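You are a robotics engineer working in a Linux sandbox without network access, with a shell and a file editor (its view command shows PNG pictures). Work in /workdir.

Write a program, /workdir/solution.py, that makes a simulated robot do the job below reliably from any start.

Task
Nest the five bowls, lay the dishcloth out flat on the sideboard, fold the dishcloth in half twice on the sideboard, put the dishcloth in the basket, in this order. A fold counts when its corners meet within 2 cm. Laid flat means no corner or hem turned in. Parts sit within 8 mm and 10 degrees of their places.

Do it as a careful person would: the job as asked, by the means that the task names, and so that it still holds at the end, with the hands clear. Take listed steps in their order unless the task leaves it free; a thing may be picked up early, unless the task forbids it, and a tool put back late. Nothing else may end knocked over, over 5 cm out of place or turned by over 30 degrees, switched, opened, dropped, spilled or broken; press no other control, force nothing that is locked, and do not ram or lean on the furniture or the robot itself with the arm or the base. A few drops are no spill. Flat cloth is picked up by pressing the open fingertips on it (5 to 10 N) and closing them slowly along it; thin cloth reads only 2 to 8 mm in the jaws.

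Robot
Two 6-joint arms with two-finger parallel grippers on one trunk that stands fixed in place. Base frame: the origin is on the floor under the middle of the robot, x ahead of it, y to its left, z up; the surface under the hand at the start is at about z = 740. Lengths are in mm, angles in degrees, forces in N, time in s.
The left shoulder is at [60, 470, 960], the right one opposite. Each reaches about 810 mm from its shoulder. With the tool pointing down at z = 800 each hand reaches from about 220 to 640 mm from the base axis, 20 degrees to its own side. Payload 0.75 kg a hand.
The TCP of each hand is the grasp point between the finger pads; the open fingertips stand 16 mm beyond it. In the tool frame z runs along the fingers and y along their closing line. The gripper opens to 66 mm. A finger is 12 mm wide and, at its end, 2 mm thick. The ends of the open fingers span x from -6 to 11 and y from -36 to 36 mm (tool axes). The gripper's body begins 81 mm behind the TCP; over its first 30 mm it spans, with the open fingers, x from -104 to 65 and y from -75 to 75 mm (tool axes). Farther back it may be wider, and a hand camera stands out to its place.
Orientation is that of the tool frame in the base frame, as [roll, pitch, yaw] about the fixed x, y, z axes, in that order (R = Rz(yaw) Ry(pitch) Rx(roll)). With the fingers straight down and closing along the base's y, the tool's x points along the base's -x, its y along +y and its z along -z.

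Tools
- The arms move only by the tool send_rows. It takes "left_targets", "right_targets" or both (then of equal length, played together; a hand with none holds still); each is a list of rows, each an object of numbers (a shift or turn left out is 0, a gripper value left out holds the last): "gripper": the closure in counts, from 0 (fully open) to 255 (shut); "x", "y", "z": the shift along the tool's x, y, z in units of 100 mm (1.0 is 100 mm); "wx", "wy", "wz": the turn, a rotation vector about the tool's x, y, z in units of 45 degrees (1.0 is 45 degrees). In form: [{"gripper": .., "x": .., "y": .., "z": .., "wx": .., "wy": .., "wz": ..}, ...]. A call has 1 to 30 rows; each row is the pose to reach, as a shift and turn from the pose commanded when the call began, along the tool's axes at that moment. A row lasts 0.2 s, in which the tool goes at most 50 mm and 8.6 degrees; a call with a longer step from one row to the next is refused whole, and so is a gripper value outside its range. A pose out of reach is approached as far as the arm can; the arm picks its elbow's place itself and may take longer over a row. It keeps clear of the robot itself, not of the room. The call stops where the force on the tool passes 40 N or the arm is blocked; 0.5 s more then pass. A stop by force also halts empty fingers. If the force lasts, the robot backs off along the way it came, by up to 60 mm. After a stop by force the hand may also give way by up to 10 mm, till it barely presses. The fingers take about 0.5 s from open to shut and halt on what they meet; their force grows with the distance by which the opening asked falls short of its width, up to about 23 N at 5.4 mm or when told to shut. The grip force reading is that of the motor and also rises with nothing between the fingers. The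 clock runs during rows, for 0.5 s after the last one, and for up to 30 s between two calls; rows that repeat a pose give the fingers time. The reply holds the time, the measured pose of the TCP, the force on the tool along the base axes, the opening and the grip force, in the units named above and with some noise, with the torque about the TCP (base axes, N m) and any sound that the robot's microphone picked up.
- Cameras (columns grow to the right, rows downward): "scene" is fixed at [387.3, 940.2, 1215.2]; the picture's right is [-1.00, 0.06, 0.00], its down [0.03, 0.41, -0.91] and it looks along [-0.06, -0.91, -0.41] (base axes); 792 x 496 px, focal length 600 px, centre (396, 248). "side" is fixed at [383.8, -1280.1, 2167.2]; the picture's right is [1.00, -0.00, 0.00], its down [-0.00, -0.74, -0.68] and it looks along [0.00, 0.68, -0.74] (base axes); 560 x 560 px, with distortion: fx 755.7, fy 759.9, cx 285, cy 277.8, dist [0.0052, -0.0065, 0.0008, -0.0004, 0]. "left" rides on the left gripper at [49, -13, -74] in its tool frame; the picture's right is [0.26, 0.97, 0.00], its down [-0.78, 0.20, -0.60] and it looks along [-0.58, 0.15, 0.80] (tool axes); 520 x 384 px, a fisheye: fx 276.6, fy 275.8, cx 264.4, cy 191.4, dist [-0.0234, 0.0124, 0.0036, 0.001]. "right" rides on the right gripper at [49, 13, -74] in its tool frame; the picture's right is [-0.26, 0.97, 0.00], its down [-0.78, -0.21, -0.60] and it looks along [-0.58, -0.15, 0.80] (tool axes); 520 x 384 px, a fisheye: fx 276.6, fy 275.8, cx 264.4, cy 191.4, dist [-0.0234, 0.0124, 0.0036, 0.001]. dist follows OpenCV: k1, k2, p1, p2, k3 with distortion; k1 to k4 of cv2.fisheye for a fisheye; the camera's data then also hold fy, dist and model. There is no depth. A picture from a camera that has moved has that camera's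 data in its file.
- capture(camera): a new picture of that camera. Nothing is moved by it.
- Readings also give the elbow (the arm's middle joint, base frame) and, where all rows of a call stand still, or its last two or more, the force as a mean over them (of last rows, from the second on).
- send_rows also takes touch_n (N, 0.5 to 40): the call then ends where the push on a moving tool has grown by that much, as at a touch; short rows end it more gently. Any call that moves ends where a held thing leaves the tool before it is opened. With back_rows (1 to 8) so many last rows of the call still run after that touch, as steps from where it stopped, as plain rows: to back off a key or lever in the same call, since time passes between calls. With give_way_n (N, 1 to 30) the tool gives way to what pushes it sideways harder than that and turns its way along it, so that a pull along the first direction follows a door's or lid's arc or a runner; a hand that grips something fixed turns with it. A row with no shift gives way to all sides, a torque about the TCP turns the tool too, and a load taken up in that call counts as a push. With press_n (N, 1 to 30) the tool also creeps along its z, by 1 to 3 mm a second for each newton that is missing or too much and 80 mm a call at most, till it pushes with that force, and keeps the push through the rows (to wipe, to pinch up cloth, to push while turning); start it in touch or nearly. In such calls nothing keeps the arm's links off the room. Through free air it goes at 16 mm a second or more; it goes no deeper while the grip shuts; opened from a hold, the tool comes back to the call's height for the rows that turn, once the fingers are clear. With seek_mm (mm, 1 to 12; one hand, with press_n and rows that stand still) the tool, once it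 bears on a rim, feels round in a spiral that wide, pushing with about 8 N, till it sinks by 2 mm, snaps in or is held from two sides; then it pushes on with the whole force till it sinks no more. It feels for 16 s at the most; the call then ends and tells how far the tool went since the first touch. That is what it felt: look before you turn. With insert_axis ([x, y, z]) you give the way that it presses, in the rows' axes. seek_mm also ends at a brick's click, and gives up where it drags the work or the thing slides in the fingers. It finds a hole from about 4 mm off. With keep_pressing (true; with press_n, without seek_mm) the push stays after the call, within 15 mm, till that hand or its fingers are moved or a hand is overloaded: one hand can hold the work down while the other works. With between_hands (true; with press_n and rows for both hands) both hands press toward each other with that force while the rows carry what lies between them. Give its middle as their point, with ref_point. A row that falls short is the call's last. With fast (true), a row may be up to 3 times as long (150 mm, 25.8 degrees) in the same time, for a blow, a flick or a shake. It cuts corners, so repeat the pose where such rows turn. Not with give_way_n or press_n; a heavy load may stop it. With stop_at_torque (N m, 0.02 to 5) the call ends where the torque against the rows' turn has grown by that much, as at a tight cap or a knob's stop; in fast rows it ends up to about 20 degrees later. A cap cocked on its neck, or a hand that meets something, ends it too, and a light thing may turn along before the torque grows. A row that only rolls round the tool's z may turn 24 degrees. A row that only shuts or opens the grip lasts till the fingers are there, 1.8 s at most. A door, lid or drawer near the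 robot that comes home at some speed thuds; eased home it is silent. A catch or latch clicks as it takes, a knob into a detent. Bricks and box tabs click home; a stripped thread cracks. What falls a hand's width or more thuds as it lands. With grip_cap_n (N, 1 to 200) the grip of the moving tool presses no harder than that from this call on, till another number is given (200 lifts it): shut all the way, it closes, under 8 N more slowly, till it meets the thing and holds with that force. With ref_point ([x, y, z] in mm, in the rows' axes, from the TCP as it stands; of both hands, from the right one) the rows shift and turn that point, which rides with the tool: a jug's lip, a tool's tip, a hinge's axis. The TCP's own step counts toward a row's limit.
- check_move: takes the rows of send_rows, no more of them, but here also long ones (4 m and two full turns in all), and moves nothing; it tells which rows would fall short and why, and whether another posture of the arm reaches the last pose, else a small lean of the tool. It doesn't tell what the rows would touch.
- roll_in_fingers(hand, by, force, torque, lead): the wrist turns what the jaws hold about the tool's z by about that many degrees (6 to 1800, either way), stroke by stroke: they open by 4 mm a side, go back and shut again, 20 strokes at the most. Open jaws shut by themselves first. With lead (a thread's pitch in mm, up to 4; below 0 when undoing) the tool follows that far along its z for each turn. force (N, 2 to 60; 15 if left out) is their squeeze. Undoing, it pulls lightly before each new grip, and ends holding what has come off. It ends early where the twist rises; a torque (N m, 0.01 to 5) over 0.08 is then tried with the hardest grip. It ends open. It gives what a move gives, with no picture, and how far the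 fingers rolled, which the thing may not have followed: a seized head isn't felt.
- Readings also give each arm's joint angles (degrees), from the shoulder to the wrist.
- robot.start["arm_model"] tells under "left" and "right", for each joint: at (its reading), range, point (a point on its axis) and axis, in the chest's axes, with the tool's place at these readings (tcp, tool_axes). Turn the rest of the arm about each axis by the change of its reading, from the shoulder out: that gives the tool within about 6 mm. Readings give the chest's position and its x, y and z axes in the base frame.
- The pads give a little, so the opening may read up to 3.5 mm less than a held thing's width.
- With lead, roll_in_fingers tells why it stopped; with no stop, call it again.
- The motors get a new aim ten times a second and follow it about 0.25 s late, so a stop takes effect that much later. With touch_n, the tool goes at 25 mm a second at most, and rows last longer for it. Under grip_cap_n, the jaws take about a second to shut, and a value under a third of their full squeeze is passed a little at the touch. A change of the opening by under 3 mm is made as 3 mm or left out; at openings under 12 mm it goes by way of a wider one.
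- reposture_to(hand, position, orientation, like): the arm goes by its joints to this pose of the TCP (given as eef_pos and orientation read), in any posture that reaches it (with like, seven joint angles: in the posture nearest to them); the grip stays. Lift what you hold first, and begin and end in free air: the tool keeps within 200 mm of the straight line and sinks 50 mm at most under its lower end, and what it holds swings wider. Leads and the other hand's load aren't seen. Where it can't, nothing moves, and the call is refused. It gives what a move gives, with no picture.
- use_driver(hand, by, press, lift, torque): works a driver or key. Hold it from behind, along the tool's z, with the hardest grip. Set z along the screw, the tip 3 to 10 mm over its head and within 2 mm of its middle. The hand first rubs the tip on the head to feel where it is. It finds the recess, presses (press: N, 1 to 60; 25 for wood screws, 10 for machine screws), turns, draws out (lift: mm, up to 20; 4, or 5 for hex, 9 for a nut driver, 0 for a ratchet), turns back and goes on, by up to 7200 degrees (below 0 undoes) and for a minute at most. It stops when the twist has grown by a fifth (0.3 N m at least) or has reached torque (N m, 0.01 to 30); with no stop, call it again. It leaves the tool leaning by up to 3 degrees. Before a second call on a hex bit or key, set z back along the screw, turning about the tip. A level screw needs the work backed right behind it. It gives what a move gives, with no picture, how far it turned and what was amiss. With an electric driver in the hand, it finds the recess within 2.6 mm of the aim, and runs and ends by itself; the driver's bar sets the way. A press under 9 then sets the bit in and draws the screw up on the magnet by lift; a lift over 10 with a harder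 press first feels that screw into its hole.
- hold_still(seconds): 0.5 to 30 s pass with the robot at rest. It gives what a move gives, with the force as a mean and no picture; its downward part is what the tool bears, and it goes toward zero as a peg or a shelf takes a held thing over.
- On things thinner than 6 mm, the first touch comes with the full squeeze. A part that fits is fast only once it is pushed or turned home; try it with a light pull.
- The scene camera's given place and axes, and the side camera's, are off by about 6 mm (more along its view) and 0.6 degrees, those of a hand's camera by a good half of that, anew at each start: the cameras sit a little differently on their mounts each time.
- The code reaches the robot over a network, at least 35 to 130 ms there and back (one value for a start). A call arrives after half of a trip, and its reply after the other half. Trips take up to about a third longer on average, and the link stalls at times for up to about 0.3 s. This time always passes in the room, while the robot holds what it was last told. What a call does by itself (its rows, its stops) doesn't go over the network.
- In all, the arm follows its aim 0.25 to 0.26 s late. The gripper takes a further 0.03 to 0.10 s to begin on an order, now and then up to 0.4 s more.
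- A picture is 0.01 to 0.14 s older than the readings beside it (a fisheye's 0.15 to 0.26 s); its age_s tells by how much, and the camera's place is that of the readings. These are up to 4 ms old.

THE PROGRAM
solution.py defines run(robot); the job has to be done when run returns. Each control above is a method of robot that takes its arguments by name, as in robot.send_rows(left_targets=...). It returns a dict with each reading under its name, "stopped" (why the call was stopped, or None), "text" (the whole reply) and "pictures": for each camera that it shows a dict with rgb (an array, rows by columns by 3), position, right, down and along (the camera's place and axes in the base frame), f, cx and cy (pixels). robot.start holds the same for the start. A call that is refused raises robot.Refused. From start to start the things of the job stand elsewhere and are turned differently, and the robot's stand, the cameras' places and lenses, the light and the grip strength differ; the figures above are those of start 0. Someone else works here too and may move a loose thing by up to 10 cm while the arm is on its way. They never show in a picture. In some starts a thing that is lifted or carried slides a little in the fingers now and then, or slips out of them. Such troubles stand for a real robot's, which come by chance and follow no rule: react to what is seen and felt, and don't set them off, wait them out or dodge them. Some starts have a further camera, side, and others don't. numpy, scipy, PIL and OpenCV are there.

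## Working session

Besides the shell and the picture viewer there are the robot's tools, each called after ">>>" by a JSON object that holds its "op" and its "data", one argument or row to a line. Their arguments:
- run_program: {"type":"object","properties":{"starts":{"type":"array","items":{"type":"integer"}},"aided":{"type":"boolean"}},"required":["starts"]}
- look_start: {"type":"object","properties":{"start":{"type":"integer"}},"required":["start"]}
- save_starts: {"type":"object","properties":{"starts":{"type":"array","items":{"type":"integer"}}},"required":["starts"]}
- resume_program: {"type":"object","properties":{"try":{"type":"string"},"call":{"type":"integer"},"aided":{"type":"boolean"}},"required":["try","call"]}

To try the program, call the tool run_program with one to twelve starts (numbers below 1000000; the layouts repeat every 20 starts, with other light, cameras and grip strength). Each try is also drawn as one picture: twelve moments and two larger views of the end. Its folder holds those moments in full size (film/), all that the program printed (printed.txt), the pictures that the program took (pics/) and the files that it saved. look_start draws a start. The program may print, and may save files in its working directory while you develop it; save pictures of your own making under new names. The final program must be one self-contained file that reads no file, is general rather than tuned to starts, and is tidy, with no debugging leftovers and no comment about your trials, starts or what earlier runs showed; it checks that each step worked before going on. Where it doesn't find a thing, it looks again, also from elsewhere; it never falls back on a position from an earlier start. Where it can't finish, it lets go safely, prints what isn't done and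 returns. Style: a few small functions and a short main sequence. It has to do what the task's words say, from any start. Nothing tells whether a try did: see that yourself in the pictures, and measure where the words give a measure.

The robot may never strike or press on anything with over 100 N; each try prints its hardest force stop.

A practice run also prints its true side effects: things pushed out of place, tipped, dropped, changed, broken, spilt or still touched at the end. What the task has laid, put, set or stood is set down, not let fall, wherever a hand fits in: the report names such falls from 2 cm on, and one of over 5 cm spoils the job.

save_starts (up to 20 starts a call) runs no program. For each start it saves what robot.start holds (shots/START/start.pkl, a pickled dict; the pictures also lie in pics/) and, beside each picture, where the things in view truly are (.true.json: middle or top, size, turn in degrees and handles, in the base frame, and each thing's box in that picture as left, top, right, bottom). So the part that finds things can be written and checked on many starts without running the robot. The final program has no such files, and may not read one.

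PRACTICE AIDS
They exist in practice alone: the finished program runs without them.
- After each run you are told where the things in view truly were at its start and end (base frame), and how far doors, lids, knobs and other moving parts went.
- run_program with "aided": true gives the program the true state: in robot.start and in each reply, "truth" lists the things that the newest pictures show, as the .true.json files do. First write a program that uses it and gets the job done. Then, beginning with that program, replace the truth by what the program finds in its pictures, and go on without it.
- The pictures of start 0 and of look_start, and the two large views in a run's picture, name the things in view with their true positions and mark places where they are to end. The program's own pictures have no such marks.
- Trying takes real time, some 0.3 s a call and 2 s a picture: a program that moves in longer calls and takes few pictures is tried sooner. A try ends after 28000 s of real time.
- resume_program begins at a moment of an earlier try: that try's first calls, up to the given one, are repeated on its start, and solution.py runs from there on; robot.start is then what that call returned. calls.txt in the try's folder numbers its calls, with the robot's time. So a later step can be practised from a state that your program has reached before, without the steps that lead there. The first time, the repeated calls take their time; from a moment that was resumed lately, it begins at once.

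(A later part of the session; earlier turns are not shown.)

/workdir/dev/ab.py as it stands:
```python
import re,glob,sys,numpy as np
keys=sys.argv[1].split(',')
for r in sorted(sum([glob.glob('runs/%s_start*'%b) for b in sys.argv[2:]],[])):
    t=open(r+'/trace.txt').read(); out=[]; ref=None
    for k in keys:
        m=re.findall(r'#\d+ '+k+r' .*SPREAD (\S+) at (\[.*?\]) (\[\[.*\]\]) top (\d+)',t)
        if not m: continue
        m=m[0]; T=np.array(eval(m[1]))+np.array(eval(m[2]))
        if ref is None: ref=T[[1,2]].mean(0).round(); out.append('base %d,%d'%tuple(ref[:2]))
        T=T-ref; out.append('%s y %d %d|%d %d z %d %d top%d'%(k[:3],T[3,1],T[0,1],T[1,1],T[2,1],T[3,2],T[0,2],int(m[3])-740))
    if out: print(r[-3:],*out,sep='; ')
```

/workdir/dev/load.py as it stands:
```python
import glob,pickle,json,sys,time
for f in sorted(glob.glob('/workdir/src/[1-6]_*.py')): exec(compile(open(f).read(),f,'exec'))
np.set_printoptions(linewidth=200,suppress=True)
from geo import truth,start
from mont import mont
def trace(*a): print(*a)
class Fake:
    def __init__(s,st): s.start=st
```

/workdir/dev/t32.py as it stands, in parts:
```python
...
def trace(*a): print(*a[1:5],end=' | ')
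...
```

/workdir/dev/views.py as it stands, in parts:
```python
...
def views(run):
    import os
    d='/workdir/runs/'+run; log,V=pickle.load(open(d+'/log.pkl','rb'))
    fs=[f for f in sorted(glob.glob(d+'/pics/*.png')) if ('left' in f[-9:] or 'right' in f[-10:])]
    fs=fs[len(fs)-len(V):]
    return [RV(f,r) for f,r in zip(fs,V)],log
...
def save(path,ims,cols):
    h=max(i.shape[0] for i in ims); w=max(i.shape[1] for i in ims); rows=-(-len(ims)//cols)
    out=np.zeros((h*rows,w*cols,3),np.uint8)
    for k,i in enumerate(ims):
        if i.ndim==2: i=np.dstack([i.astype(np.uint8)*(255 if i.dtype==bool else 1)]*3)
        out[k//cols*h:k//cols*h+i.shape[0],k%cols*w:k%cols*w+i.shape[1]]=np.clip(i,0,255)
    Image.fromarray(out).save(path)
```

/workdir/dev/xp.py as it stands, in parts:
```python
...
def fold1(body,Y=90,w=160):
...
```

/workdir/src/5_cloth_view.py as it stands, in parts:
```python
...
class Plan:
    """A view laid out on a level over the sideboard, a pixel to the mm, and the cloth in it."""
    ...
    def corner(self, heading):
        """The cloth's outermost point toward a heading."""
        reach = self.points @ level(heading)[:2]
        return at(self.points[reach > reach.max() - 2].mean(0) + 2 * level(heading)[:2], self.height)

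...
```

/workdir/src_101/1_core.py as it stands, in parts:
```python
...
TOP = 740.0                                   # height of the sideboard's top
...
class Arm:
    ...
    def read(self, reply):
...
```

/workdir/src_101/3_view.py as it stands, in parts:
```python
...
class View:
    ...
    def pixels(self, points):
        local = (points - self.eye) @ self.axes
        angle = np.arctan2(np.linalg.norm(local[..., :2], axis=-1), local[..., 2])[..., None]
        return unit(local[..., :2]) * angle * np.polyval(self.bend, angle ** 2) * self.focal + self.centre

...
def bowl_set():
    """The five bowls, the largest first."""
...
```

>>> {"op": "run_program", "data": {
  "starts": [200,201,202,203,204,205,206,207,208,209,210,211],
  "aided": true
}}

```text
start 200: the program ran to its end; ended at 588 s after 379 calls; force stops 0; side effects: none; picture: runs/103_start200/film.png
truly, at the start (base frame, mm): blue prep bowl middle [337.0, 271.0, 765.0], turned -92.0 degrees; green prep bowl middle [542.0, 370.0, 763.0], turned -90.0 degrees; yellow prep bowl middle [436.0, 351.0, 761.0], turned -90.0 degrees; orange prep bowl middle [562.0, 136.0, 759.0], turned -85.0 degrees; red prep bowl middle [501.0, 243.0, 757.0], turned -108.0 degrees; dishcloth middle [417.0, -27.0, 753.0], its own corners [[337.0, 77.0, 741.0], [332.0, -116.0, 741.0], [520.0, -131.0, 751.0], [513.0, 61.0, 741.0]], 40% lying open; sideboard top [448.0, -30.0, 740.0], turned 90.0 degrees; cloth basket top [440.0, -355.0, 744.0], turned -90.0 degrees; basket middle [440.0, -355.0, 762.0], turned -90.0 degrees
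truly, at the end (base frame, mm): blue prep bowl middle [335.0, 365.0, 765.0], turned -92.0 degrees; green prep bowl middle [336.0, 366.0, 767.0], turned -73.0 degrees; yellow prep bowl middle [336.0, 369.0, 769.0], turned -89.0 degrees; orange prep bowl middle [336.0, 369.0, 771.0], turned -178.0 degrees; red prep bowl middle [333.0, 368.0, 773.0], turned -129.0 degrees; dishcloth middle [452.0, -363.0, 753.0], its own corners [[540.0, -429.0, 746.0], [540.0, -425.0, 745.0], [535.0, -430.0, 745.0], [532.0, -424.0, 754.0]], 23% lying open; sideboard top [448.0, -30.0, 740.0], turned 90.0 degrees; cloth basket top [440.0, -355.0, 744.0], turned -90.0 degrees; basket middle [440.0, -355.0, 762.0], turned -90.0 degrees

start 201: the program ran to its end; ended at 554 s after 379 calls; force stops 0; side effects: none; picture: runs/103_start201/film.png
truly, at the start (base frame, mm): blue prep bowl middle [338.0, 221.0, 765.0], turned -95.0 degrees; green prep bowl middle [567.0, 344.0, 763.0], turned -90.0 degrees; yellow prep bowl middle [382.0, 354.0, 761.0], turned -108.0 degrees; orange prep bowl middle [534.0, 141.0, 759.0], turned -122.0 degrees; red prep bowl middle [515.0, 241.0, 757.0], turned -86.0 degrees; dishcloth middle [417.0, -28.0, 753.0], its own corners [[337.0, 77.0, 741.0], [332.0, -116.0, 741.0], [520.0, -131.0, 751.0], [513.0, 60.0, 741.0]], 40% lying open; sideboard top [448.0, -30.0, 740.0], turned 90.0 degrees; cloth basket top [440.0, -355.0, 744.0], turned -90.0 degrees; basket middle [440.0, -355.0, 762.0], turned -90.0 degrees
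truly, at the end (base frame, mm): blue prep bowl middle [339.0, 367.0, 765.0], turned -95.0 degrees; green prep bowl middle [339.0, 369.0, 767.0], turned -60.0 degrees; yellow prep bowl middle [340.0, 371.0, 769.0], turned -105.0 degrees; orange prep bowl middle [340.0, 371.0, 771.0], turned 174.0 degrees; red prep bowl middle [339.0, 370.0, 773.0], turned -129.0 degrees; dishcloth middle [452.0, -353.0, 753.0], its own corners [[534.0, -427.0, 747.0], [526.0, -428.0, 747.0], [526.0, -428.0, 745.0], [516.0, -432.0, 750.0]], 24% lying open; sideboard top [448.0, -30.0, 740.0], turned 90.0 degrees; cloth basket top [440.0, -355.0, 744.0], turned -90.0 degrees; basket middle [440.0, -355.0, 762.0], turned -90.0 degrees

start 202: the program ran to its end; ended at 596 s after 396 calls; force stops 0; side effects: none; picture: runs/103_start202/film.png
truly, at the start (base frame, mm): blue prep bowl middle [339.0, 320.0, 765.0], turned -74.0 degrees; green prep bowl middle [574.0, 368.0, 763.0], turned -90.0 degrees; yellow prep bowl middle [465.0, 355.0, 761.0], turned -100.0 degrees; orange prep bowl middle [436.0, 149.0, 759.0], turned -88.0 degrees; red prep bowl middle [561.0, 210.0, 757.0], turned -98.0 degrees; dishcloth middle [417.0, -28.0, 753.0], its own corners [[337.0, 77.0, 741.0], [332.0, -116.0, 741.0], [520.0, -131.0, 751.0], [513.0, 60.0, 741.0]], 40% lying open; sideboard top [448.0, -30.0, 740.0], turned 90.0 degrees; cloth basket top [440.0, -355.0, 744.0], turned -90.0 degrees; basket middle [440.0, -355.0, 762.0], turned -90.0 degrees
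truly, at the end (base frame, mm): blue prep bowl middle [337.0, 368.0, 765.0], turned -73.0 degrees; green prep bowl middle [340.0, 368.0, 767.0], turned -68.0 degrees; yellow prep bowl middle [340.0, 371.0, 769.0], turned -106.0 degrees; orange prep bowl middle [339.0, 372.0, 771.0], turned -87.0 degrees; red prep bowl middle [335.0, 370.0, 773.0], turned 172.0 degrees; dishcloth middle [450.0, -364.0, 753.0], its own corners [[546.0, -420.0, 754.0], [539.0, -424.0, 745.0], [536.0, -404.0, 745.0], [526.0, -422.0, 769.0]], 25% lying open; sideboard top [448.0, -30.0, 740.0], turned 90.0 degrees; cloth basket top [440.0, -355.0, 744.0], turned -90.0 degrees; basket middle [440.0, -355.0, 762.0], turned -90.0 degrees

start 203: the program ran to its end; ended at 573 s after 383 calls; force stops 0; side effects: none; picture: runs/103_start203/film.png
truly, at the start (base frame, mm): blue prep bowl middle [333.0, 288.0, 765.0], turned -99.0 degrees; green prep bowl middle [557.0, 373.0, 763.0], turned -90.0 degrees; yellow prep bowl middle [449.0, 369.0, 761.0], turned -96.0 degrees; orange prep bowl middle [462.0, 164.0, 759.0], turned -93.0 degrees; red prep bowl middle [545.0, 149.0, 757.0], turned -103.0 degrees; dishcloth middle [417.0, -28.0, 753.0], its own corners [[337.0, 77.0, 741.0], [332.0, -116.0, 741.0], [520.0, -131.0, 751.0], [513.0, 60.0, 741.0]], 40% lying open; sideboard top [448.0, -30.0, 740.0], turned 90.0 degrees; cloth basket top [440.0, -355.0, 744.0], turned -90.0 degrees; basket middle [440.0, -355.0, 762.0], turned -90.0 degrees
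truly, at the end (base frame, mm): blue prep bowl middle [332.0, 367.0, 765.0], turned -99.0 degrees; green prep bowl middle [332.0, 367.0, 767.0], turned -73.0 degrees; yellow prep bowl middle [334.0, 371.0, 769.0], turned -97.0 degrees; orange prep bowl middle [335.0, 370.0, 771.0], turned -114.0 degrees; red prep bowl middle [330.0, 370.0, 773.0], turned -168.0 degrees; dishcloth middle [472.0, -259.0, 760.0], its own corners [[492.0, -441.0, 755.0], [400.0, -210.0, 743.0], [394.0, -204.0, 741.0], [507.0, -423.0, 760.0]], 34% lying open; sideboard top [448.0, -30.0, 740.0], turned 90.0 degrees; cloth basket top [440.0, -355.0, 744.0], turned -90.0 degrees; basket middle [440.0, -355.0, 762.0], turned -90.0 degrees
Stopped, as the folded dishcloth is not where it was laid. Not done: put it in the basket.

start 204: the program ran to its end; ended at 545 s after 367 calls; force stops 0; side effects: none; picture: runs/103_start204/film.png
truly, at the start (base frame, mm): blue prep bowl middle [356.0, 196.0, 765.0], turned -73.0 degrees; green prep bowl middle [559.0, 363.0, 763.0], turned -86.0 degrees; yellow prep bowl middle [376.0, 356.0, 761.0], turned -78.0 degrees; orange prep bowl middle [485.0, 147.0, 759.0], turned -86.0 degrees; red prep bowl middle [547.0, 260.0, 757.0], turned -86.0 degrees; dishcloth middle [417.0, -28.0, 753.0], its own corners [[337.0, 77.0, 741.0], [332.0, -116.0, 741.0], [520.0, -131.0, 751.0], [513.0, 60.0, 741.0]], 40% lying open; sideboard top [448.0, -30.0, 740.0], turned 90.0 degrees; cloth basket top [440.0, -355.0, 744.0], turned -90.0 degrees; basket middle [440.0, -355.0, 762.0], turned -90.0 degrees
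truly, at the end (base frame, mm): blue prep bowl middle [358.0, 366.0, 765.0], turned -75.0 degrees; green prep bowl middle [360.0, 369.0, 767.0], turned -73.0 degrees; yellow prep bowl middle [360.0, 367.0, 769.0], turned -78.0 degrees; orange prep bowl middle [359.0, 364.0, 771.0], turned -101.0 degrees; red prep bowl middle [360.0, 368.0, 773.0], turned -80.0 degrees; dishcloth middle [450.0, -348.0, 754.0], its own corners [[527.0, -432.0, 746.0], [522.0, -421.0, 746.0], [519.0, -427.0, 745.0], [510.0, -431.0, 748.0]], 25% lying open; sideboard top [448.0, -30.0, 740.0], turned 90.0 degrees; cloth basket top [440.0, -355.0, 744.0], turned -90.0 degrees; basket middle [440.0, -355.0, 762.0], turned -90.0 degrees

start 205: the program ran to its end; ended at 432 s after 290 calls; force stops 0; side effects: dish cloth is still touched; picture: runs/103_start205/film.png
truly, at the start (base frame, mm): blue prep bowl middle [349.0, 220.0, 765.0], turned -79.0 degrees; green prep bowl middle [564.0, 353.0, 763.0], turned -88.0 degrees; yellow prep bowl middle [439.0, 371.0, 761.0], turned -97.0 degrees; orange prep bowl middle [465.0, 184.0, 759.0], turned -82.0 degrees; red prep bowl middle [554.0, 176.0, 757.0], turned -100.0 degrees; dishcloth middle [417.0, -28.0, 753.0], its own corners [[337.0, 77.0, 741.0], [332.0, -116.0, 741.0], [520.0, -131.0, 751.0], [513.0, 60.0, 741.0]], 40% lying open; sideboard top [448.0, -30.0, 740.0], turned 90.0 degrees; cloth basket top [440.0, -355.0, 744.0], turned -90.0 degrees; basket middle [440.0, -355.0, 762.0], turned -90.0 degrees
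truly, at the end (base frame, mm): blue prep bowl middle [350.0, 365.0, 765.0], turned -80.0 degrees; green prep bowl middle [350.0, 365.0, 767.0], turned -73.0 degrees; yellow prep bowl middle [351.0, 369.0, 769.0], turned -98.0 degrees; orange prep bowl middle [350.0, 368.0, 771.0], turned -79.0 degrees; red prep bowl middle [350.0, 366.0, 773.0], turned -164.0 degrees; dishcloth middle [368.0, 8.0, 759.0], its own corners [[495.0, 51.0, 804.0], [391.0, 125.0, 741.0], [391.0, 118.0, 741.0], [449.0, -16.0, 767.0]], 35% lying open; sideboard top [448.0, -30.0, 740.0], turned 90.0 degrees; cloth basket top [440.0, -355.0, 744.0], turned -90.0 degrees; basket middle [440.0, -355.0, 762.0], turned -90.0 degrees
^^
    return umr_maximum(a, axis, None, out, keepdims, initial, where)
ValueError: zero-size array to reduction operation maximum which has no identity

start 206: the program ran to its end; ended at 562 s after 359 calls; force stops 0; side effects: none; picture: runs/103_start206/film.png
truly, at the start (base frame, mm): blue prep bowl middle [333.0, 319.0, 765.0], turned -86.0 degrees; green prep bowl middle [570.0, 343.0, 763.0], turned -83.0 degrees; yellow prep bowl middle [452.0, 373.0, 761.0], turned -89.0 degrees; orange prep bowl middle [452.0, 210.0, 759.0], turned -85.0 degrees; red prep bowl middle [587.0, 139.0, 757.0], turned -119.0 degrees; dishcloth middle [417.0, -28.0, 753.0], its own corners [[337.0, 77.0, 741.0], [332.0, -116.0, 741.0], [520.0, -131.0, 751.0], [513.0, 60.0, 741.0]], 40% lying open; sideboard top [448.0, -30.0, 740.0], turned 90.0 degrees; cloth basket top [440.0, -355.0, 744.0], turned -90.0 degrees; basket middle [440.0, -355.0, 762.0], turned -90.0 degrees
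truly, at the end (base frame, mm): blue prep bowl middle [331.0, 369.0, 765.0], turned -83.0 degrees; green prep bowl middle [331.0, 370.0, 767.0], turned -47.0 degrees; yellow prep bowl middle [331.0, 374.0, 769.0], turned -87.0 degrees; orange prep bowl middle [328.0, 374.0, 771.0], turned -78.0 degrees; red prep bowl middle [330.0, 373.0, 773.0], turned -172.0 degrees; dishcloth middle [451.0, -356.0, 753.0], its own corners [[532.0, -436.0, 747.0], [529.0, -428.0, 747.0], [525.0, -425.0, 745.0], [526.0, -426.0, 753.0]], 25% lying open; sideboard top [448.0, -30.0, 740.0], turned 90.0 degrees; cloth basket top [440.0, -355.0, 744.0], turned -90.0 degrees; basket middle [440.0, -355.0, 762.0], turned -90.0 degrees

start 207: the program ran to its end; ended at 596 s after 382 calls; force stops 0; side effects: none; picture: runs/103_start207/film.png
truly, at the start (base frame, mm): blue prep bowl middle [338.0, 272.0, 765.0], turned -76.0 degrees; green prep bowl middle [545.0, 360.0, 763.0], turned -85.0 degrees; yellow prep bowl middle [373.0, 383.0, 761.0], turned -89.0 degrees; orange prep bowl middle [482.0, 211.0, 759.0], turned -81.0 degrees; red prep bowl middle [570.0, 263.0, 757.0], turned -101.0 degrees; dishcloth middle [417.0, -28.0, 753.0], its own corners [[337.0, 77.0, 741.0], [332.0, -116.0, 741.0], [520.0, -131.0, 751.0], [513.0, 60.0, 741.0]], 40% lying open; sideboard top [448.0, -30.0, 740.0], turned 90.0 degrees; cloth basket top [440.0, -355.0, 744.0], turned -90.0 degrees; basket middle [440.0, -355.0, 762.0], turned -90.0 degrees
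truly, at the end (base frame, mm): blue prep bowl middle [340.0, 365.0, 765.0], turned -77.0 degrees; green prep bowl middle [340.0, 367.0, 767.0], turned -71.0 degrees; yellow prep bowl middle [341.0, 367.0, 769.0], turned -89.0 degrees; orange prep bowl middle [341.0, 363.0, 771.0], turned -81.0 degrees; red prep bowl middle [341.0, 367.0, 773.0], turned -46.0 degrees; dishcloth middle [455.0, -358.0, 753.0], its own corners [[531.0, -445.0, 748.0], [531.0, -426.0, 746.0], [527.0, -430.0, 745.0], [526.0, -432.0, 751.0]], 24% lying open; sideboard top [448.0, -30.0, 740.0], turned 90.0 degrees; cloth basket top [440.0, -355.0, 744.0], turned -90.0 degrees; basket middle [440.0, -355.0, 762.0], turned -90.0 degrees

start 208: the program ran to its end; ended at 549 s after 369 calls; force stops 0; side effects: none; picture: runs/103_start208/film.png
truly, at the start (base frame, mm): blue prep bowl middle [350.0, 206.0, 765.0], turned -69.0 degrees; green prep bowl middle [558.0, 355.0, 763.0], turned -92.0 degrees; yellow prep bowl middle [393.0, 367.0, 761.0], turned -106.0 degrees; orange prep bowl middle [503.0, 128.0, 759.0], turned -60.0 degrees; red prep bowl middle [480.0, 223.0, 757.0], turned -98.0 degrees; dishcloth middle [417.0, -28.0, 753.0], its own corners [[337.0, 77.0, 741.0], [332.0, -116.0, 741.0], [520.0, -131.0, 751.0], [513.0, 60.0, 741.0]], 40% lying open; sideboard top [448.0, -30.0, 740.0], turned 90.0 degrees; cloth basket top [440.0, -355.0, 744.0], turned -90.0 degrees; basket middle [440.0, -355.0, 762.0], turned -90.0 degrees
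truly, at the end (base frame, mm): blue prep bowl middle [352.0, 366.0, 765.0], turned -67.0 degrees; green prep bowl middle [352.0, 366.0, 767.0], turned -80.0 degrees; yellow prep bowl middle [351.0, 368.0, 769.0], turned -103.0 degrees; orange prep bowl middle [350.0, 368.0, 771.0], turned -103.0 degrees; red prep bowl middle [351.0, 366.0, 773.0], turned -98.0 degrees; dishcloth middle [452.0, -356.0, 751.0], its own corners [[532.0, -437.0, 745.0], [528.0, -427.0, 745.0], [522.0, -431.0, 745.0], [525.0, -428.0, 752.0]], 25% lying open; sideboard top [448.0, -30.0, 740.0], turned 90.0 degrees; cloth basket top [440.0, -355.0, 744.0], turned -90.0 degrees; basket middle [440.0, -355.0, 762.0], turned -90.0 degrees

start 209: the program ran to its end; ended at 564 s after 380 calls; force stops 0; side effects: none; picture: runs/103_start209/film.png
truly, at the start (base frame, mm): blue prep bowl middle [341.0, 278.0, 765.0], turned -96.0 degrees; green prep bowl middle [551.0, 367.0, 763.0], turned -95.0 degrees; yellow prep bowl middle [439.0, 359.0, 761.0], turned -89.0 degrees; orange prep bowl middle [472.0, 264.0, 759.0], turned -90.0 degrees; red prep bowl middle [559.0, 148.0, 757.0], turned -79.0 degrees; dishcloth middle [417.0, -28.0, 753.0], its own corners [[337.0, 77.0, 741.0], [332.0, -116.0, 741.0], [520.0, -131.0, 751.0], [513.0, 60.0, 741.0]], 40% lying open; sideboard top [448.0, -30.0, 740.0], turned 90.0 degrees; cloth basket top [440.0, -355.0, 744.0], turned -90.0 degrees; basket middle [440.0, -355.0, 762.0], turned -90.0 degrees
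truly, at the end (base frame, mm): blue prep bowl middle [342.0, 365.0, 765.0], turned -98.0 degrees; green prep bowl middle [343.0, 366.0, 767.0], turned -82.0 degrees; yellow prep bowl middle [344.0, 367.0, 769.0], turned -91.0 degrees; orange prep bowl middle [344.0, 371.0, 771.0], turned -94.0 degrees; red prep bowl middle [345.0, 368.0, 773.0], turned -180.0 degrees; dishcloth middle [457.0, -352.0, 753.0], its own corners [[530.0, -443.0, 745.0], [534.0, -427.0, 745.0], [520.0, -433.0, 745.0], [511.0, -431.0, 756.0]], 25% lying open; sideboard top [448.0, -30.0, 740.0], turned 90.0 degrees; cloth basket top [440.0, -355.0, 744.0], turned -90.0 degrees; basket middle [440.0, -355.0, 762.0], turned -90.0 degrees

start 210: the program ran to its end; ended at 608 s after 373 calls; force stops 0; side effects: none; picture: runs/103_start210/film.png
truly, at the start (base frame, mm): blue prep bowl middle [324.0, 262.0, 765.0], turned -92.0 degrees; green prep bowl middle [546.0, 371.0, 763.0], turned -88.0 degrees; yellow prep bowl middle [426.0, 379.0, 761.0], turned -89.0 degrees; orange prep bowl middle [589.0, 123.0, 759.0], turned -88.0 degrees; red prep bowl middle [532.0, 274.0, 757.0], turned -73.0 degrees; dishcloth middle [417.0, -27.0, 753.0], its own corners [[337.0, 77.0, 741.0], [332.0, -116.0, 741.0], [520.0, -131.0, 751.0], [513.0, 61.0, 741.0]], 40% lying open; sideboard top [448.0, -30.0, 740.0], turned 90.0 degrees; cloth basket top [440.0, -355.0, 744.0], turned -90.0 degrees; basket middle [440.0, -355.0, 762.0], turned -90.0 degrees
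truly, at the end (base frame, mm): blue prep bowl middle [325.0, 365.0, 765.0], turned -93.0 degrees; green prep bowl middle [325.0, 364.0, 767.0], turned -57.0 degrees; yellow prep bowl middle [322.0, 368.0, 769.0], turned -93.0 degrees; orange prep bowl middle [325.0, 364.0, 771.0], turned -157.0 degrees; red prep bowl middle [325.0, 366.0, 773.0], turned -73.0 degrees; dishcloth middle [454.0, -337.0, 761.0], its own corners [[533.0, -445.0, 745.0], [492.0, -428.0, 745.0], [432.0, -205.0, 764.0], [512.0, -455.0, 747.0]], 27% lying open; sideboard top [448.0, -30.0, 740.0], turned 90.0 degrees; cloth basket top [440.0, -355.0, 744.0], turned -90.0 degrees; basket middle [440.0, -355.0, 762.0], turned -90.0 degrees
Stopped, as a fold did not come out even. Not done: put it in the basket.

start 211: the program ran to its end; ended at 544 s after 365 calls; force stops 0; side effects: none; picture: runs/103_start211/film.png
truly, at the start (base frame, mm): blue prep bowl middle [356.0, 245.0, 765.0], turned -89.0 degrees; green prep bowl middle [555.0, 349.0, 763.0], turned -82.0 degrees; yellow prep bowl middle [326.0, 363.0, 761.0], turned -91.0 degrees; orange prep bowl middle [484.0, 244.0, 759.0], turned -91.0 degrees; red prep bowl middle [562.0, 165.0, 757.0], turned -91.0 degrees; dishcloth middle [417.0, -28.0, 753.0], its own corners [[337.0, 77.0, 741.0], [332.0, -116.0, 741.0], [520.0, -131.0, 751.0], [513.0, 60.0, 741.0]], 40% lying open; sideboard top [448.0, -30.0, 740.0], turned 90.0 degrees; cloth basket top [440.0, -355.0, 744.0], turned -90.0 degrees; basket middle [440.0, -355.0, 762.0], turned -90.0 degrees
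truly, at the end (base frame, mm): blue prep bowl middle [358.0, 364.0, 765.0], turned -88.0 degrees; green prep bowl middle [358.0, 364.0, 767.0], turned -69.0 degrees; yellow prep bowl middle [359.0, 368.0, 769.0], turned -91.0 degrees; orange prep bowl middle [359.0, 367.0, 771.0], turned -91.0 degrees; red prep bowl middle [359.0, 365.0, 773.0], turned -163.0 degrees; dishcloth middle [457.0, -366.0, 755.0], its own corners [[541.0, -441.0, 750.0], [528.0, -432.0, 745.0], [531.0, -423.0, 745.0], [521.0, -450.0, 749.0]], 24% lying open; sideboard top [448.0, -30.0, 740.0], turned 90.0 degrees; cloth basket top [440.0, -355.0, 744.0], turned -90.0 degrees; basket middle [440.0, -355.0, 762.0], turned -90.0 degrees
```

```bash
cd /workdir; python3 dev/row.py V,fold1,round:t,in:t,spread:L,hang1:R,turn:N,hover:t,low:c,dabbed:c 103 | cut -c1-260; python3 dev/row.py V,slid,over:t,beak:t,beak,down,free,dab10:c 103 | cut -c1-250; python3 dev/ab.py low,out,dabbed 103; grep -h MISHAP runs/103*/trace.txt | cut -c1-100; sed -n '/ raised /,$p' runs/103_start205/trace.txt | cut -c1-220 | head -24
```

```text
103 200 143,10,0,21,14 - fol(0,-3|1,1) rou4[0.340.54-0.77][0.910.0.41] in2.4[[8,18],[9,11]] spr(4,-5) han(-9,-27) tur(-1,2|NR 500,109) hov482[493.113.743.][[8.0,-6.0],[6.0,-3.0]] low26.2 -4,-5 2,6 0,9 1,-10 dab11.7 -4,2 2,2 1,4 0,-6
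103 201 143,13,1,21,24 - fol(1,-2|1,1) rou10[0.280.53-0.8][0.950.0.33] in2.1[[11,24],[14,16]] spr(4,-8) han(-5,-19) tur(0,-1|NR 452,99) hov482[457.97.743.][[-5.0,2.0],[-5.0,1.0]] low23.2 -1,-2 -1,7 -1,5 3,-9 dab13.0 -2,6 0,2 0,0 1,-6
103 202 137,13,0,21,24 - fol(3,-3|1,1) rou14[0.240.51-0.83][0.960.0.28] in2.4[[14,28],[19,17]] spr(8,-9) han(-2,-20) tur(2,-7|NR 451,102) hov482[450.101.743.][[1.0,2.0],[2.0,-5.0]] low27.9 -2,-1 -2,10 2,2 2,-11 dab12.1 -2,5 0,1 4,-6 -2,0
103 203 137,10,1,21,24 - fol(2,-3|1,0) rou2[0.230.55-0.8][0.960.0.28] in2.6[[9,21],[11,13]] spr(0,-7) han(0,-13) tur(5,-5|NR 438,89) hov482[438.91.743.][[0.0,-1.0],[5.0,-7.0]] low27.7 -2,-3 -2,10 3,4 0,-10 dab38.9 -9,19 5,-10 10,-15 -5,7
103 204 143,13,0,19,14 - fol(3,-1|2,3) rou20[0.050.44-0.9][1.0.0.06] in2.3[[7,19],[7,11]] spr(3,-5) han(-7,-24) tur(-2,2|NR 461,91) hov482[464.95.743.][[-3.0,-4.0],[-5.0,-1.0]] low27.3 -4,-6 4,8 2,10 -2,-12 dab10.7 0,4 0,0 -2,2 1,-6
103 205 143,13,1,19,14 - fol(1,-3|1,0) rou0[0.230.7-0.68][0.950.0.32] in1.8[[19,-2],[18,-12]] spr(-4,-14) han(11,-9) tur(1,-7|NR 391,124) - - -
103 206 137,10,0,19,14 - fol(2,-3|1,1) rou4[0.330.53-0.78][0.920.0.39] in2.4[[7,30],[9,22]] spr(5,-5) han(-2,-22) tur(0,-3|NR 454,97) hov482[459.95.743.][[-5.0,2.0],[-5.0,-1.0]] low27.7 -2,-2 -2,6 0,3 3,-7 dab8.8 0,5 0,0 2,-3 -2,-2
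103 207 137,13,1,19,24 - fol(1,-4|0,-1) rou6[0.340.49-0.8][0.920.0.39] in2.4[[9,25],[11,16]] spr(5,-7) han(-5,-18) tur(0,-3|NR 450,93) hov482[457.96.743.][[-7.0,-3.0],[-7.0,-6.0]] low26.6 -1,-1 -1,6 0,3 3,-8 dab9.5 -1,5 1,0 2,-4 -2,0
103 208 143,13,0,21,24 - fol(2,-3|2,0) rou12[0.260.51-0.82][0.950.0.3] in2.4[[10,23],[15,14]] spr(5,-9) han(-3,-10) tur(6,-9|NR 451,93) hov482[454.95.743.][[-3.0,-1.0],[3.0,-10.0]] low24.3 -2,1 -2,8 4,0 0,-8 dab13.6 -1,7 -3,2 3,-6 0,-2
103 209 143,10,1,21,24 - fol(0,-2|2,-1) rou12[0.220.52-0.82][0.960.0.26] in2.4[[7,25],[9,16]] spr(5,-6) han(-5,-12) tur(5,-10|NR 471,91) hov482[468.92.743.][[3.0,-1.0],[8.0,-11.0]] low28.0 -4,-2 0,9 4,-1 0,-7 dab10.8 4,1 -6,4 0,-5 1,0
103 210 137,13,0,21,14 - fol(2,-4|2,0) rou4[0.250.53-0.81][0.950.0.3] in2.4[[10,27],[15,15]] spr(9,-7) han(-4,-17) tur(-1,2|NR 448,93) hov482[448.96.743.][[0.0,-1.0],[-2.0,0.0]] low27.7 -4,-1 1,4 0,6 4,-9 dab17.6 -6,9 4,-6 2,-4 0,2
103 211 137,13,1,21,14 - fol(1,-1|1,-1) rou8[0.30.57-0.77][0.930.0.36] in2.2[[8,26],[12,18]] spr(6,-6) han(-6,-15) tur(-2,3|NR 451,93) hov482[451.96.743.][[-0.0,-2.0],[-2.0,-0.0]] low27.4 -2,-2 0,4 -2,6 3,-8 dab14.8 -4,8 3,-5 1,-3 -1,1
103 200 143,10,0,21,14 - sli12.2 ove-94[[2,-18],[-3,-22],[0,-23],[-7,-15]] bea3.4[[0,-16,6],[0,-14,1],[0,-19,-2],[1,-7,11]] bea17.7 dow18.2 fre21.3 dab12.4 3,-2 3,2 -2,-3 -5,3
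103 201 143,13,1,21,24 - sli13.9 ove-81[[5,-12],[-1,-11],[-2,-10],[-7,-7]] bea2.1[[0,-6,5],[-1,-2,3],[-1,-3,2],[-2,6,6]] bea12.2 dow10.7 fre13.0 dab18.9 8,2 0,1 0,1 -10,-3
103 202 137,13,0,21,24 - sli11.4 ove-94[[3,-15],[-1,-14],[-7,-10],[-4,-12]] bea3.1[[1,-5,21],[1,-6,1],[0,-9,1],[0,12,34]] bea39.1 dow40.8 fre33.5 dab31.6 9,-2 2,-6 -1,14 -11,-4
103 203 137,10,1,21,24 - sli38.6 ove-93[[12,-20],[-14,-2],[-21,0],[3,-12]] bea1.1[[2,-9,9],[-6,4,2],[-11,3,1],[3,-1,20]] bea23.9 dow(-7,7|-6,5) fre(16,17|-6,6) dab(15,18|-6,6)
103 204 143,13,0,19,14 - sli11.9 ove-80[[-1,-20],[-5,-17],[-2,-17],[-11,-16]] bea2.0[[-1,-12,15],[-2,-9,0],[-2,-10,-1],[-3,-6,15]] bea16.5 dow16.8 fre17.0 dab17.1 8,-4 2,7 0,1 -10,-3
103 205 143,13,1,19,14 - - - - - - - -
103 206 137,10,0,19,14 - sli8.4 ove-93[[-5,-14],[-7,-9],[-10,-8],[-8,-8]] bea2.2[[-6,-8,3],[-5,-4,3],[-5,-4,2],[-5,-2,10]] bea9.3 dow9.5 fre17.1 dab13.2 4,-7 1,1 -3,4 -2,3
103 207 137,13,1,19,24 - sli10.2 ove-93[[-4,-18],[-10,-14],[-12,-12],[-7,-14]] bea3.1[[-8,-15,17],[-7,-8,2],[-6,-8,1],[-6,-6,16]] bea17.6 dow17.8 fre22.2 dab19.1 2,-12 2,7 -2,3 -3,1
103 208 143,13,0,21,24 - sli12.2 ove-93[[1,-18],[0,-13],[-9,-11],[-6,-11]] bea2.6[[-2,-16,-1],[-1,-8,-1],[-2,-7,-1],[-2,-7,9]] bea13.5 dow13.9 fre17.3 dab13.4 5,-6 1,4 -5,0 -2,3
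103 209 143,10,1,21,24 - sli11.5 ove-94[[-2,-18],[7,-14],[-3,-11],[-4,-16]] bea2.6[[3,-16,19],[2,-7,1],[2,-4,8],[5,1,35]] bea35.1 dow45.2 fre32.8 dab25.8 6,-10 10,6 -4,0 -13,2
103 210 137,13,0,21,14 - sli18.1 ove-89[[7,-19],[-10,-13],[-8,-14],[-2,-18]] bea4.2[[1,-22,-2],[-1,-10,1],[0,-12,-2],[2,-13,15]] bea19.3 dow? fre? dab?
103 211 137,13,1,21,14 - sli15.3 ove-89[[8,-23],[-6,-17],[-3,-17],[2,-20]] bea3.8[[2,-23,19],[-1,-7,4],[0,-13,11],[-4,-17,22]] bea22.1 dow20.8 fre74.2 dab29.1 11,-4 -2,4 1,14 -9,-14
200; base 496,120; low y -17 -12|-1 2 z 14 18 top37; out y -5 3|4 6 z 4 0 top37; dab y -6 2|2 4 z 4 0 top37
201; base 448,96; low y -15 -8|1 -1 z 17 21 top40; out y -5 8|4 2 z 6 0 top40; dab y -4 8|4 2 z 5 1 top39
202; base 450,101; low y -17 -7|4 -4 z 18 22 top31; out y 3 9|5 -2 z 9 0 top25; dab y 5 10|6 -1 z 5 0 top25
203; base 438,91; low y -17 -10|3 -3 z 20 24 top36; out y 10 13|5 0 z 9 -1 top27; dab y 22 34|5 0 z 1 -1 top27
204; base 460,93; low y -21 -15|-1 1 z 16 20 top42; out y -8 3|0 2 z 8 1 top43; dab y -5 5|1 3 z 4 1 top43
206; base 447,96; low y -11 -6|2 -1 z 24 25 top32; out y 2 9|5 1 z 10 5 top31; dab y 3 10|5 2 z 6 1 top32
207; base 446,90; low y -12 -5|2 -1 z 23 25 top32; out y 4 8|4 0 z 9 3 top29; dab y 5 10|5 1 z 6 0 top29
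208; base 451,87; low y -12 -3|4 -4 z 18 22 top30; out y 0 9|5 -3 z 4 0 top24; dab y 1 10|5 -3 z 5 0 top24
209; base 470,87; low y -11 -6|5 -5 z 24 24 top30; out y 2 4|8 -1 z 6 -1 top27; dab y 4 5|8 -1 z 4 0 top27
210; base 444,94; low y -14 -6|-1 1 z 22 25 top42; out y 6 13|0 2 z 10 2 top41; dab y 9 16|1 3 z 5 -1 top41
211; base 443,95; low y -13 -7|-1 1 z 21 23 top42; out y 7 13|3 5 z 8 3 top41; dab y 8 15|2 4 z 4 -1 top41
499 #331 MISHAP an arm was stopped on its way
556 #369 MISHAP a fold did not come out even
563 #375 MISHAP the folded dishcloth is not where it was laid
96 #64 MISHAP the fingers lost their hold
590 #359 MISHAP a fold did not come out even
597 #365 MISHAP a fold did not come out even
386 #258 raised | GAPS [5, -7, -2] [2, 0, 2] NL [431, 153, 785] NR [471, -199, 741] top 895 open 0.37
392 #262 hanging [ 24.  91. -70.] [ 12. -12. -26.] [[-26, -18, -33], [-16, -23, -37]] | GAPS [10, -5, -4] [1, 0, 2] NL [396, 149, 779] NR [471, -196, 741] top 899 open 0.36
397 #265 round 0 [ 0.23  0.7  -0.68] [0.95 0.   0.32] | GAPS [10, -6, -5] [1, 0, 2] NL [397, 151, 782] NR [471, -195, 741] top 901 open 0.36
400 #266 in 1.8 [[19, -2], [18, -12]] | GAPS [6, -8, -4] [1, 0, 2] NL [422, 156, 789] NR [471, -194, 741] top 902 open 0.36
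405 #270 spread 115 | GAPS [-4, -14, 2] [1, 0, 2] NL [475, 106, 883] NR [466, -157, 741] top 905 open 0.40
410 #273 hang | GAPS [-17, -1, -58] [11, -9, 0] NL [478, 193, 1076] NR [407, 182, 741] top 1098 open 0.09
420 #279 turn [459. -81. 879.] | GAPS [-34, -9, -75] [1, -7, -1] NL [472, -83, 877] NR [391, 124, 742] top 903 open 0.33
432 #290 tion.py", line 1478, in run
    persist(body, step)
    ~~~~~~~^^^^^^^^^^^^
  File "solution.py", line 1464, in persist
    return step(body)
  File "solution.py", line 1376, in fold_again
    leave_quarter(body, lay_over(body, spread_end(body)))
                        ~~~~~~~~^^^^^^^^^^^^^^^^^^^^^^^^
  File "solution.py", line 1335, in lay_over
    base = Plan(body.look(left), body).left_corner()
  File "solution.py", line 960, in left_corner
    self.points = self.points[self.points[:, 1] > self.points[:, 1].max() - 40]
                                                  ~~~~~~~~~~~~~~~~~~~~~^^
    return umr_maximum(a, axis, None, out, keepdims, initial, where)
ValueError: zero-size array to reduction operation maximum which has no identity
```

```bash
cd /workdir; sed -n '/ over /,$p' runs/103_start210/trace.txt | cut -c1-190 | head -12; grep -h "!!" runs/103_start210/trace.txt | cut -c1-160; echo; grep -B3 -A2 "MISHAP an arm" runs/103*/trace.txt | cut -c1-230; grep -h " hanging " runs/103*/trace.txt | cut -d'|' -f1 | cut -d' ' -f4-; grep -h "closed \[([0-9., -]*)\]" runs/103*/trace.txt | cut -d' ' -f4- | tr '\n' ' '; cd dev; cat > t33.py <<'E'
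from views import *
import re
ims=[]
for s in (205,204):
    run='103_start%d'%s; V,log=views(run); t=open('/workdir/runs/%s/trace.txt'%run).read(); st=pickle.load(open('/workdir/runs/%s/fold1.pkl'%run,'rb'))
    class B: pass
    b=B(); b.front,b.wall=st['front'],st['wall']; b.bowls=bowl_set(); b.bowls[0].place=st['bowls'][0]
    k=int(re.search(r'#(\d+) hanging',t)[1])
    for v in [v for v in V if v.rec[0]<=k][-2:]:
        p=Plan(v,b,0,red=0.11); im=v.raw.copy(); q=v.pixels(p.corner(90)[None,None])[0,0]; cv2.circle(im,tuple(int(x) for x in q),5,(0,255,255),1)
        c=next(x for x in log[v.rec[0]-1][2]['truth'] if x['name']=='dishcloth'); print(s,c['own_corners'][0])
        for T in np.array(c['own_corners'])[[0,3]]: cv2.circle(im,tuple(int(x) for x in v.pixels(T[None,None])[0,0]),3,(0,0,255),-1)
        ims.append(im)
save('/workdir/v/a.png',ims,2)
E
python3 t33.py
```

```text
524 #334 over -89 [[7, -19], [-10, -13], [-8, -14], [-2, -18]] | SPREAD 18.1 at [421, -186, 743] [[10, -3, -2], [-7, 3, 0], [-5, 2, -2], [1, -2, 4]] top 780 open 0.27
530 #339 press [([1.4, 1.8, 2.6], 6.8, 0.2)]
538 #340 closed [(4.8, 5.8, 8.6)]
539 #341 eased [(4.4, 4.9, 0.1, 3.0)]
557 #344 tight [(4.2, 4.4)]
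557 #344 beak 4.2 [[1, -22, -2], [-1, -10, 1], [0, -12, -2], [2, -13, 15]] | SPREAD 19.3 at [424, -184, 748] [[0, -8, -5], [-2, 4, -2], [0, 2, -5], [2, 1, 12]] top 780 open 0.24
571 #352 down 4.2 [[15, -15, -3], [-12, -7, -8], [-79, 205, 7], [7, -12, 18]] | [[528, -435, 749], [501, -427, 744], [434, -215, 759], [520, -432, 770]] top 800 open 0.23
579 #354 free | [[529, -441, 745], [493, -427, 745], [429, -204, 763], [520, -445, 752]] top 798 open 0.26
587 #357 dab1 | [[533, -445, 745], [492, -428, 745], [432, -205, 764], [512, -455, 747]] top 797 open 0.27
590 #359 OUTLINE [ 453. -331.] [137. 263.] 33 25330 | [[533, -445, 745], [492, -428, 745], [432, -205, 764], [512, -455, 747]] top 797 open 0.27
590 #359 MISHAP a fold did not come out even
593 #363 basket (array([ 438., -352.,  740.]), 0)

runs/103_start200/trace.txt-491 #327 basket (array([ 441., -352.,  740.]), 0)
runs/103_start200/trace.txt-495 #329 OUTLINE [435.  42.] [189. 154.] 90 24349 | SPREAD 11.7 at [498, 120, 744] [[-4, 2, 0], [2, 2, -2], [1, 4, -2], [0, -6, 4]] top 777 open 0.27
runs/103_start200/trace.txt-499 #331 !! send_rows right hand out of reach, approached as far as the arm can: row 3 (row 3: joint 2 at its end (1 is at the shoulder); short by 6.0 mm and 0.0 degrees)
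runs/103_start200/trace.txt:499 #331 MISHAP an arm was stopped on its way
runs/103_start200/trace.txt-506 #335 basket (array([ 441., -352.,  740.]), 0)
runs/103_start200/trace.txt-509 #337 OUTLINE [434.  40.] [190. 153.] 90 23715 | SPREAD 12.6 at [498, 120, 744] [[-4, 1, 0], [2, 2, -2], [2, 4, -2], [0, -7, 4]] top 777 open 0.27
[ 41.  82. -92.] [-0. -0.  1.] [[0, -4, -2], [10, -8, -5]] 
[ 32.  79. -89.] [-1.  1. -7.] [[-4, 2, -1], [3, -4, -6]] 
[ 27.  76. -92.] [-2.  1. -9.] [[0, 3, 1], [7, -2, -5]] 
[ 27.  82. -93.] [-0.  0. -3.] [[3, -1, 1], [11, -6, -2]] 
[   7.   70. -109.] [ 1. -0.  1.] [[-4, -4, -1], [6, -7, -1]] 
[ 24.  91. -70.] [ 12. -12. -26.] [[-26, -18, -33], [-16, -23, -37]] 
[ 38.  78. -90.] [ 0.  0. -5.] [[-5, 2, 1], [1, -3, -1]] 
[ 40.  75. -91.] [ 0.  0. -6.] [[-5, -1, 1], [0, -8, -3]] 
[ 28.  76. -92.] [-0.  1. -8.] [[-3, 0, 1], [5, -5, -5]] 
[ 26.  79. -94.] [ 0.  0. -4.] [[3, 0, 2], [10, -7, -1]] 
[ 28.  77. -91.] [-0.  1. -8.] [[2, 0, 4], [9, -6, -3]] 
[ 34.  81. -86.] [-0.  1. -8.] [[1, 0, 1], [8, -5, -2]] 
[(8.5, 5.4, 11.3)] [(2.1, 24.9, 7.6)] [(7.7, 5.4, 7.9)] [(1.1, 14.6, 5.4)] [(8.6, 6.2, 11.2)] [(4.6, 4.5, 7.8)] [(4.1, 7.0, 10.4)] [(2.6, 24.7, 8.2)] [(2.6, 32.3, 3.6)] [(4.8, 5.8, 8.6)] [(3.8, 29.3, 11.3)] 205 [430.0, 154.0, 787.0]
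205 [396.0, 149.0, 779.0]
204 [404.0, 144.0, 773.0]
204 [404.0, 144.0, 773.0]
```

View /workdir/v/a.png

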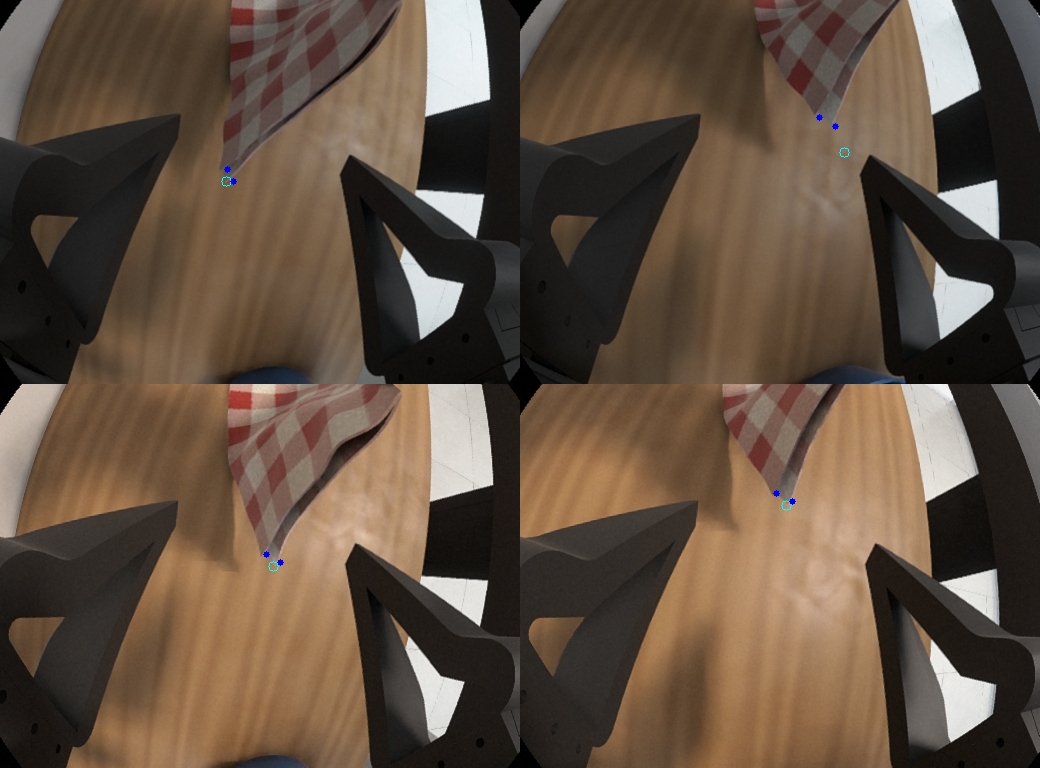

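```bash
cd /workdir/dev; cat > t34.py <<'E'
from views import *
import re
for d in sorted(glob.glob('/workdir/runs/10[0-3]_start*')):
    log,_=pickle.load(open(d+'/log.pkl','rb')); t=open(d+'/trace.txt').read()
    for m in re.finditer(r'#(\d+) closed (.*)\n(?:.*!!.*\n)*.*#(\d+) eased.*\n(?:.*!!.*\n)*.*#(\d+) tight',t):
        a,b=int(m[1]),int(m[4]); two=m[2].count('(')>1
        print(d[-3:],'2' if two else '1',[(l[2]['t']-log[a-2][2]['t']).__round__().__str__()+':'+' '.join('%.1f/%.0f'%(l[2][s+'_width'],l[2][s+'_gripper_force']) for s in (['left','right'] if two else ['right'])) for l in log[a-1:b]])
E
python3 t34.py | tr -d "'" | cut -c1-130; cat > t35.py <<'E'
from views import *
import re
for d in sorted(glob.glob('/workdir/runs/10[1-3]_start*')):
    run=d.split('/')[-1]; t=open(d+'/trace.txt').read(); m=re.search(r'#(\d+) hanging',t)
    if not m: continue
    V,log=views(run); st=pickle.load(open(d+'/fold1.pkl','rb'))
    class B: pass
    b=B(); b.front,b.wall=st['front'],st['wall']; b.bowls=bowl_set(); b.bowls[0].place=st['bowls'][0]; o=[]
    for v in [v for v in V if v.rec[0]<=int(m[1])][-2:]:
        p=Plan(v,b,0,red=0.11); T=np.array(next(x for x in log[v.rec[0]-1][2]['truth'] if x['name']=='dishcloth')['own_corners'])[[0,3]].mean(0)
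        G=v.eye+(T-v.eye)*(v.eye[2]-TOP)/(v.eye[2]-T[2]); a=p.corner(90); p.points=p.checks; c=p.corner(90)
        o.append('%s %s'%((a-G)[:2].round().astype(int).tolist(),(c-G)[:2].round().astype(int).tolist()))
    print(run[-3:],*o,sep='|',end='   ')
E
python3 t35.py | tr -d ' '|sed 's/\]\([12][0-9][0-9]\)|/] \1|/g'
```

```text
176 2 [7:6.7/6 2.3/33, 9:2.2/33 2.3/33]
176 1 [8:7.6/4, 10:7.0/4, 11:4.5/21]
178 1 [12:7.0/4, 14:3.1/33]
183 2 [7:2.5/26 6.2/4, 8:2.5/26 1.9/32]
187 1 [7:7.2/4, 9:3.6/33]
188 1 [8:5.3/5, 10:2.8/33]
190 2 [8:2.4/28 6.2/5, 9:2.4/28 2.2/31]
191 1 [8:6.3/4, 10:2.7/33]
192 1 [7:6.5/4, 9:1.8/33]
194 1 [7:7.0/4, 9:6.0/2, 10:4.0/16]
197 1 [7:3.8/5, 9:3.2/4, 10:3.2/4, 11:3.2/4, 12:3.2/4]
199 1 [7:8.0/6, 9:2.5/25]
200 1 [8:8.5/5, 9:3.4/28]
202 1 [7:7.7/5, 9:3.1/28]
204 1 [8:8.6/6, 9:2.0/23]
206 1 [8:4.6/4, 10:2.2/33]
207 1 [8:4.1/7, 10:3.1/5, 11:3.1/5, 12:3.1/4, 13:3.1/5]
210 1 [8:4.8/6, 10:4.4/5, 16:4.4/5, 21:4.4/5, 27:4.2/4]
176|[10,-6][14,-11]|[19,-10][19,-11] 177|[1,1][4,-9]|[2,1][5,-8] 178|[-6,7][0,-1]|[-6,7][0,-1] 179|[-2,3][0,-8]|[-2,2][4,-5] 180|[-5,6][3,-1]|[-5,5][4,-1] 181|[0,-3][4,-11]|[1,-3][6,-10] 182|[-8,-1][-17,-15]|[-8,-3][-5,-19] 183|[-8,4][-2,-5]|[-8,3][-1,-5] 184|[-1,5][3,0]|[0,7][4,1] 185|[1,4][5,-2]|[1,4][6,-2] 186|[2,-1][7,-12]|[2,-2][11,-10] 187|[3,8][7,-2]|[3,6][10,-1] 188|[0,4][0,-11]|[-1,2][3,-7] 189|[-5,4][-2,-1]|[-6,3][-3,-1] 190|[-5,3][0,-1]|[-5,3][0,-3] 191|[-3,4][1,-3]|[-4,3][2,-3] 192|[-6,6][-3,-7]|[-6,5][-1,-7] 194|[-12,3][-2,-4]|[-12,2][0,-3] 195|[-9,6][-5,-2]|[-10,3][-4,-3] 196|[4,-1][13,-11]|[3,-3][21,-10] 197|[-1,0][3,-10]|[-1,-1][4,-9] 198|[-5,4][-1,-4]|[-5,6][1,-1] 199|[-2,5][1,-4]|[-4,2][2,-6] 200|[-7,7][2,-7]|[-8,5][5,-4] 201|[0,2][8,-7]|[0,-3][11,-8] 202|[-7,1][0,-6]|[-5,-5][3,-6] 203|[-9,4][-1,-4]|[-10,3][1,-3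] 204|[-1,6][9,-2]|[-2,6][9,-1] 205|[2,5][6,-5]|[-17,22][12,-4] 206|[3,1][8,-9]|[1,0][10,-6] 207|[4,7][8,-3]|[3,5][10,-2] 208|[-1,5][8,-2]|[-2,1][10,-2] 209|[-9,5][-3,-3]|[-10,5][-1,-1] 210|[-7,4][-1,-7]|[-8,3][2,-3] 211|[-6,5][1,-9]|[-7,1][0,-13]
```

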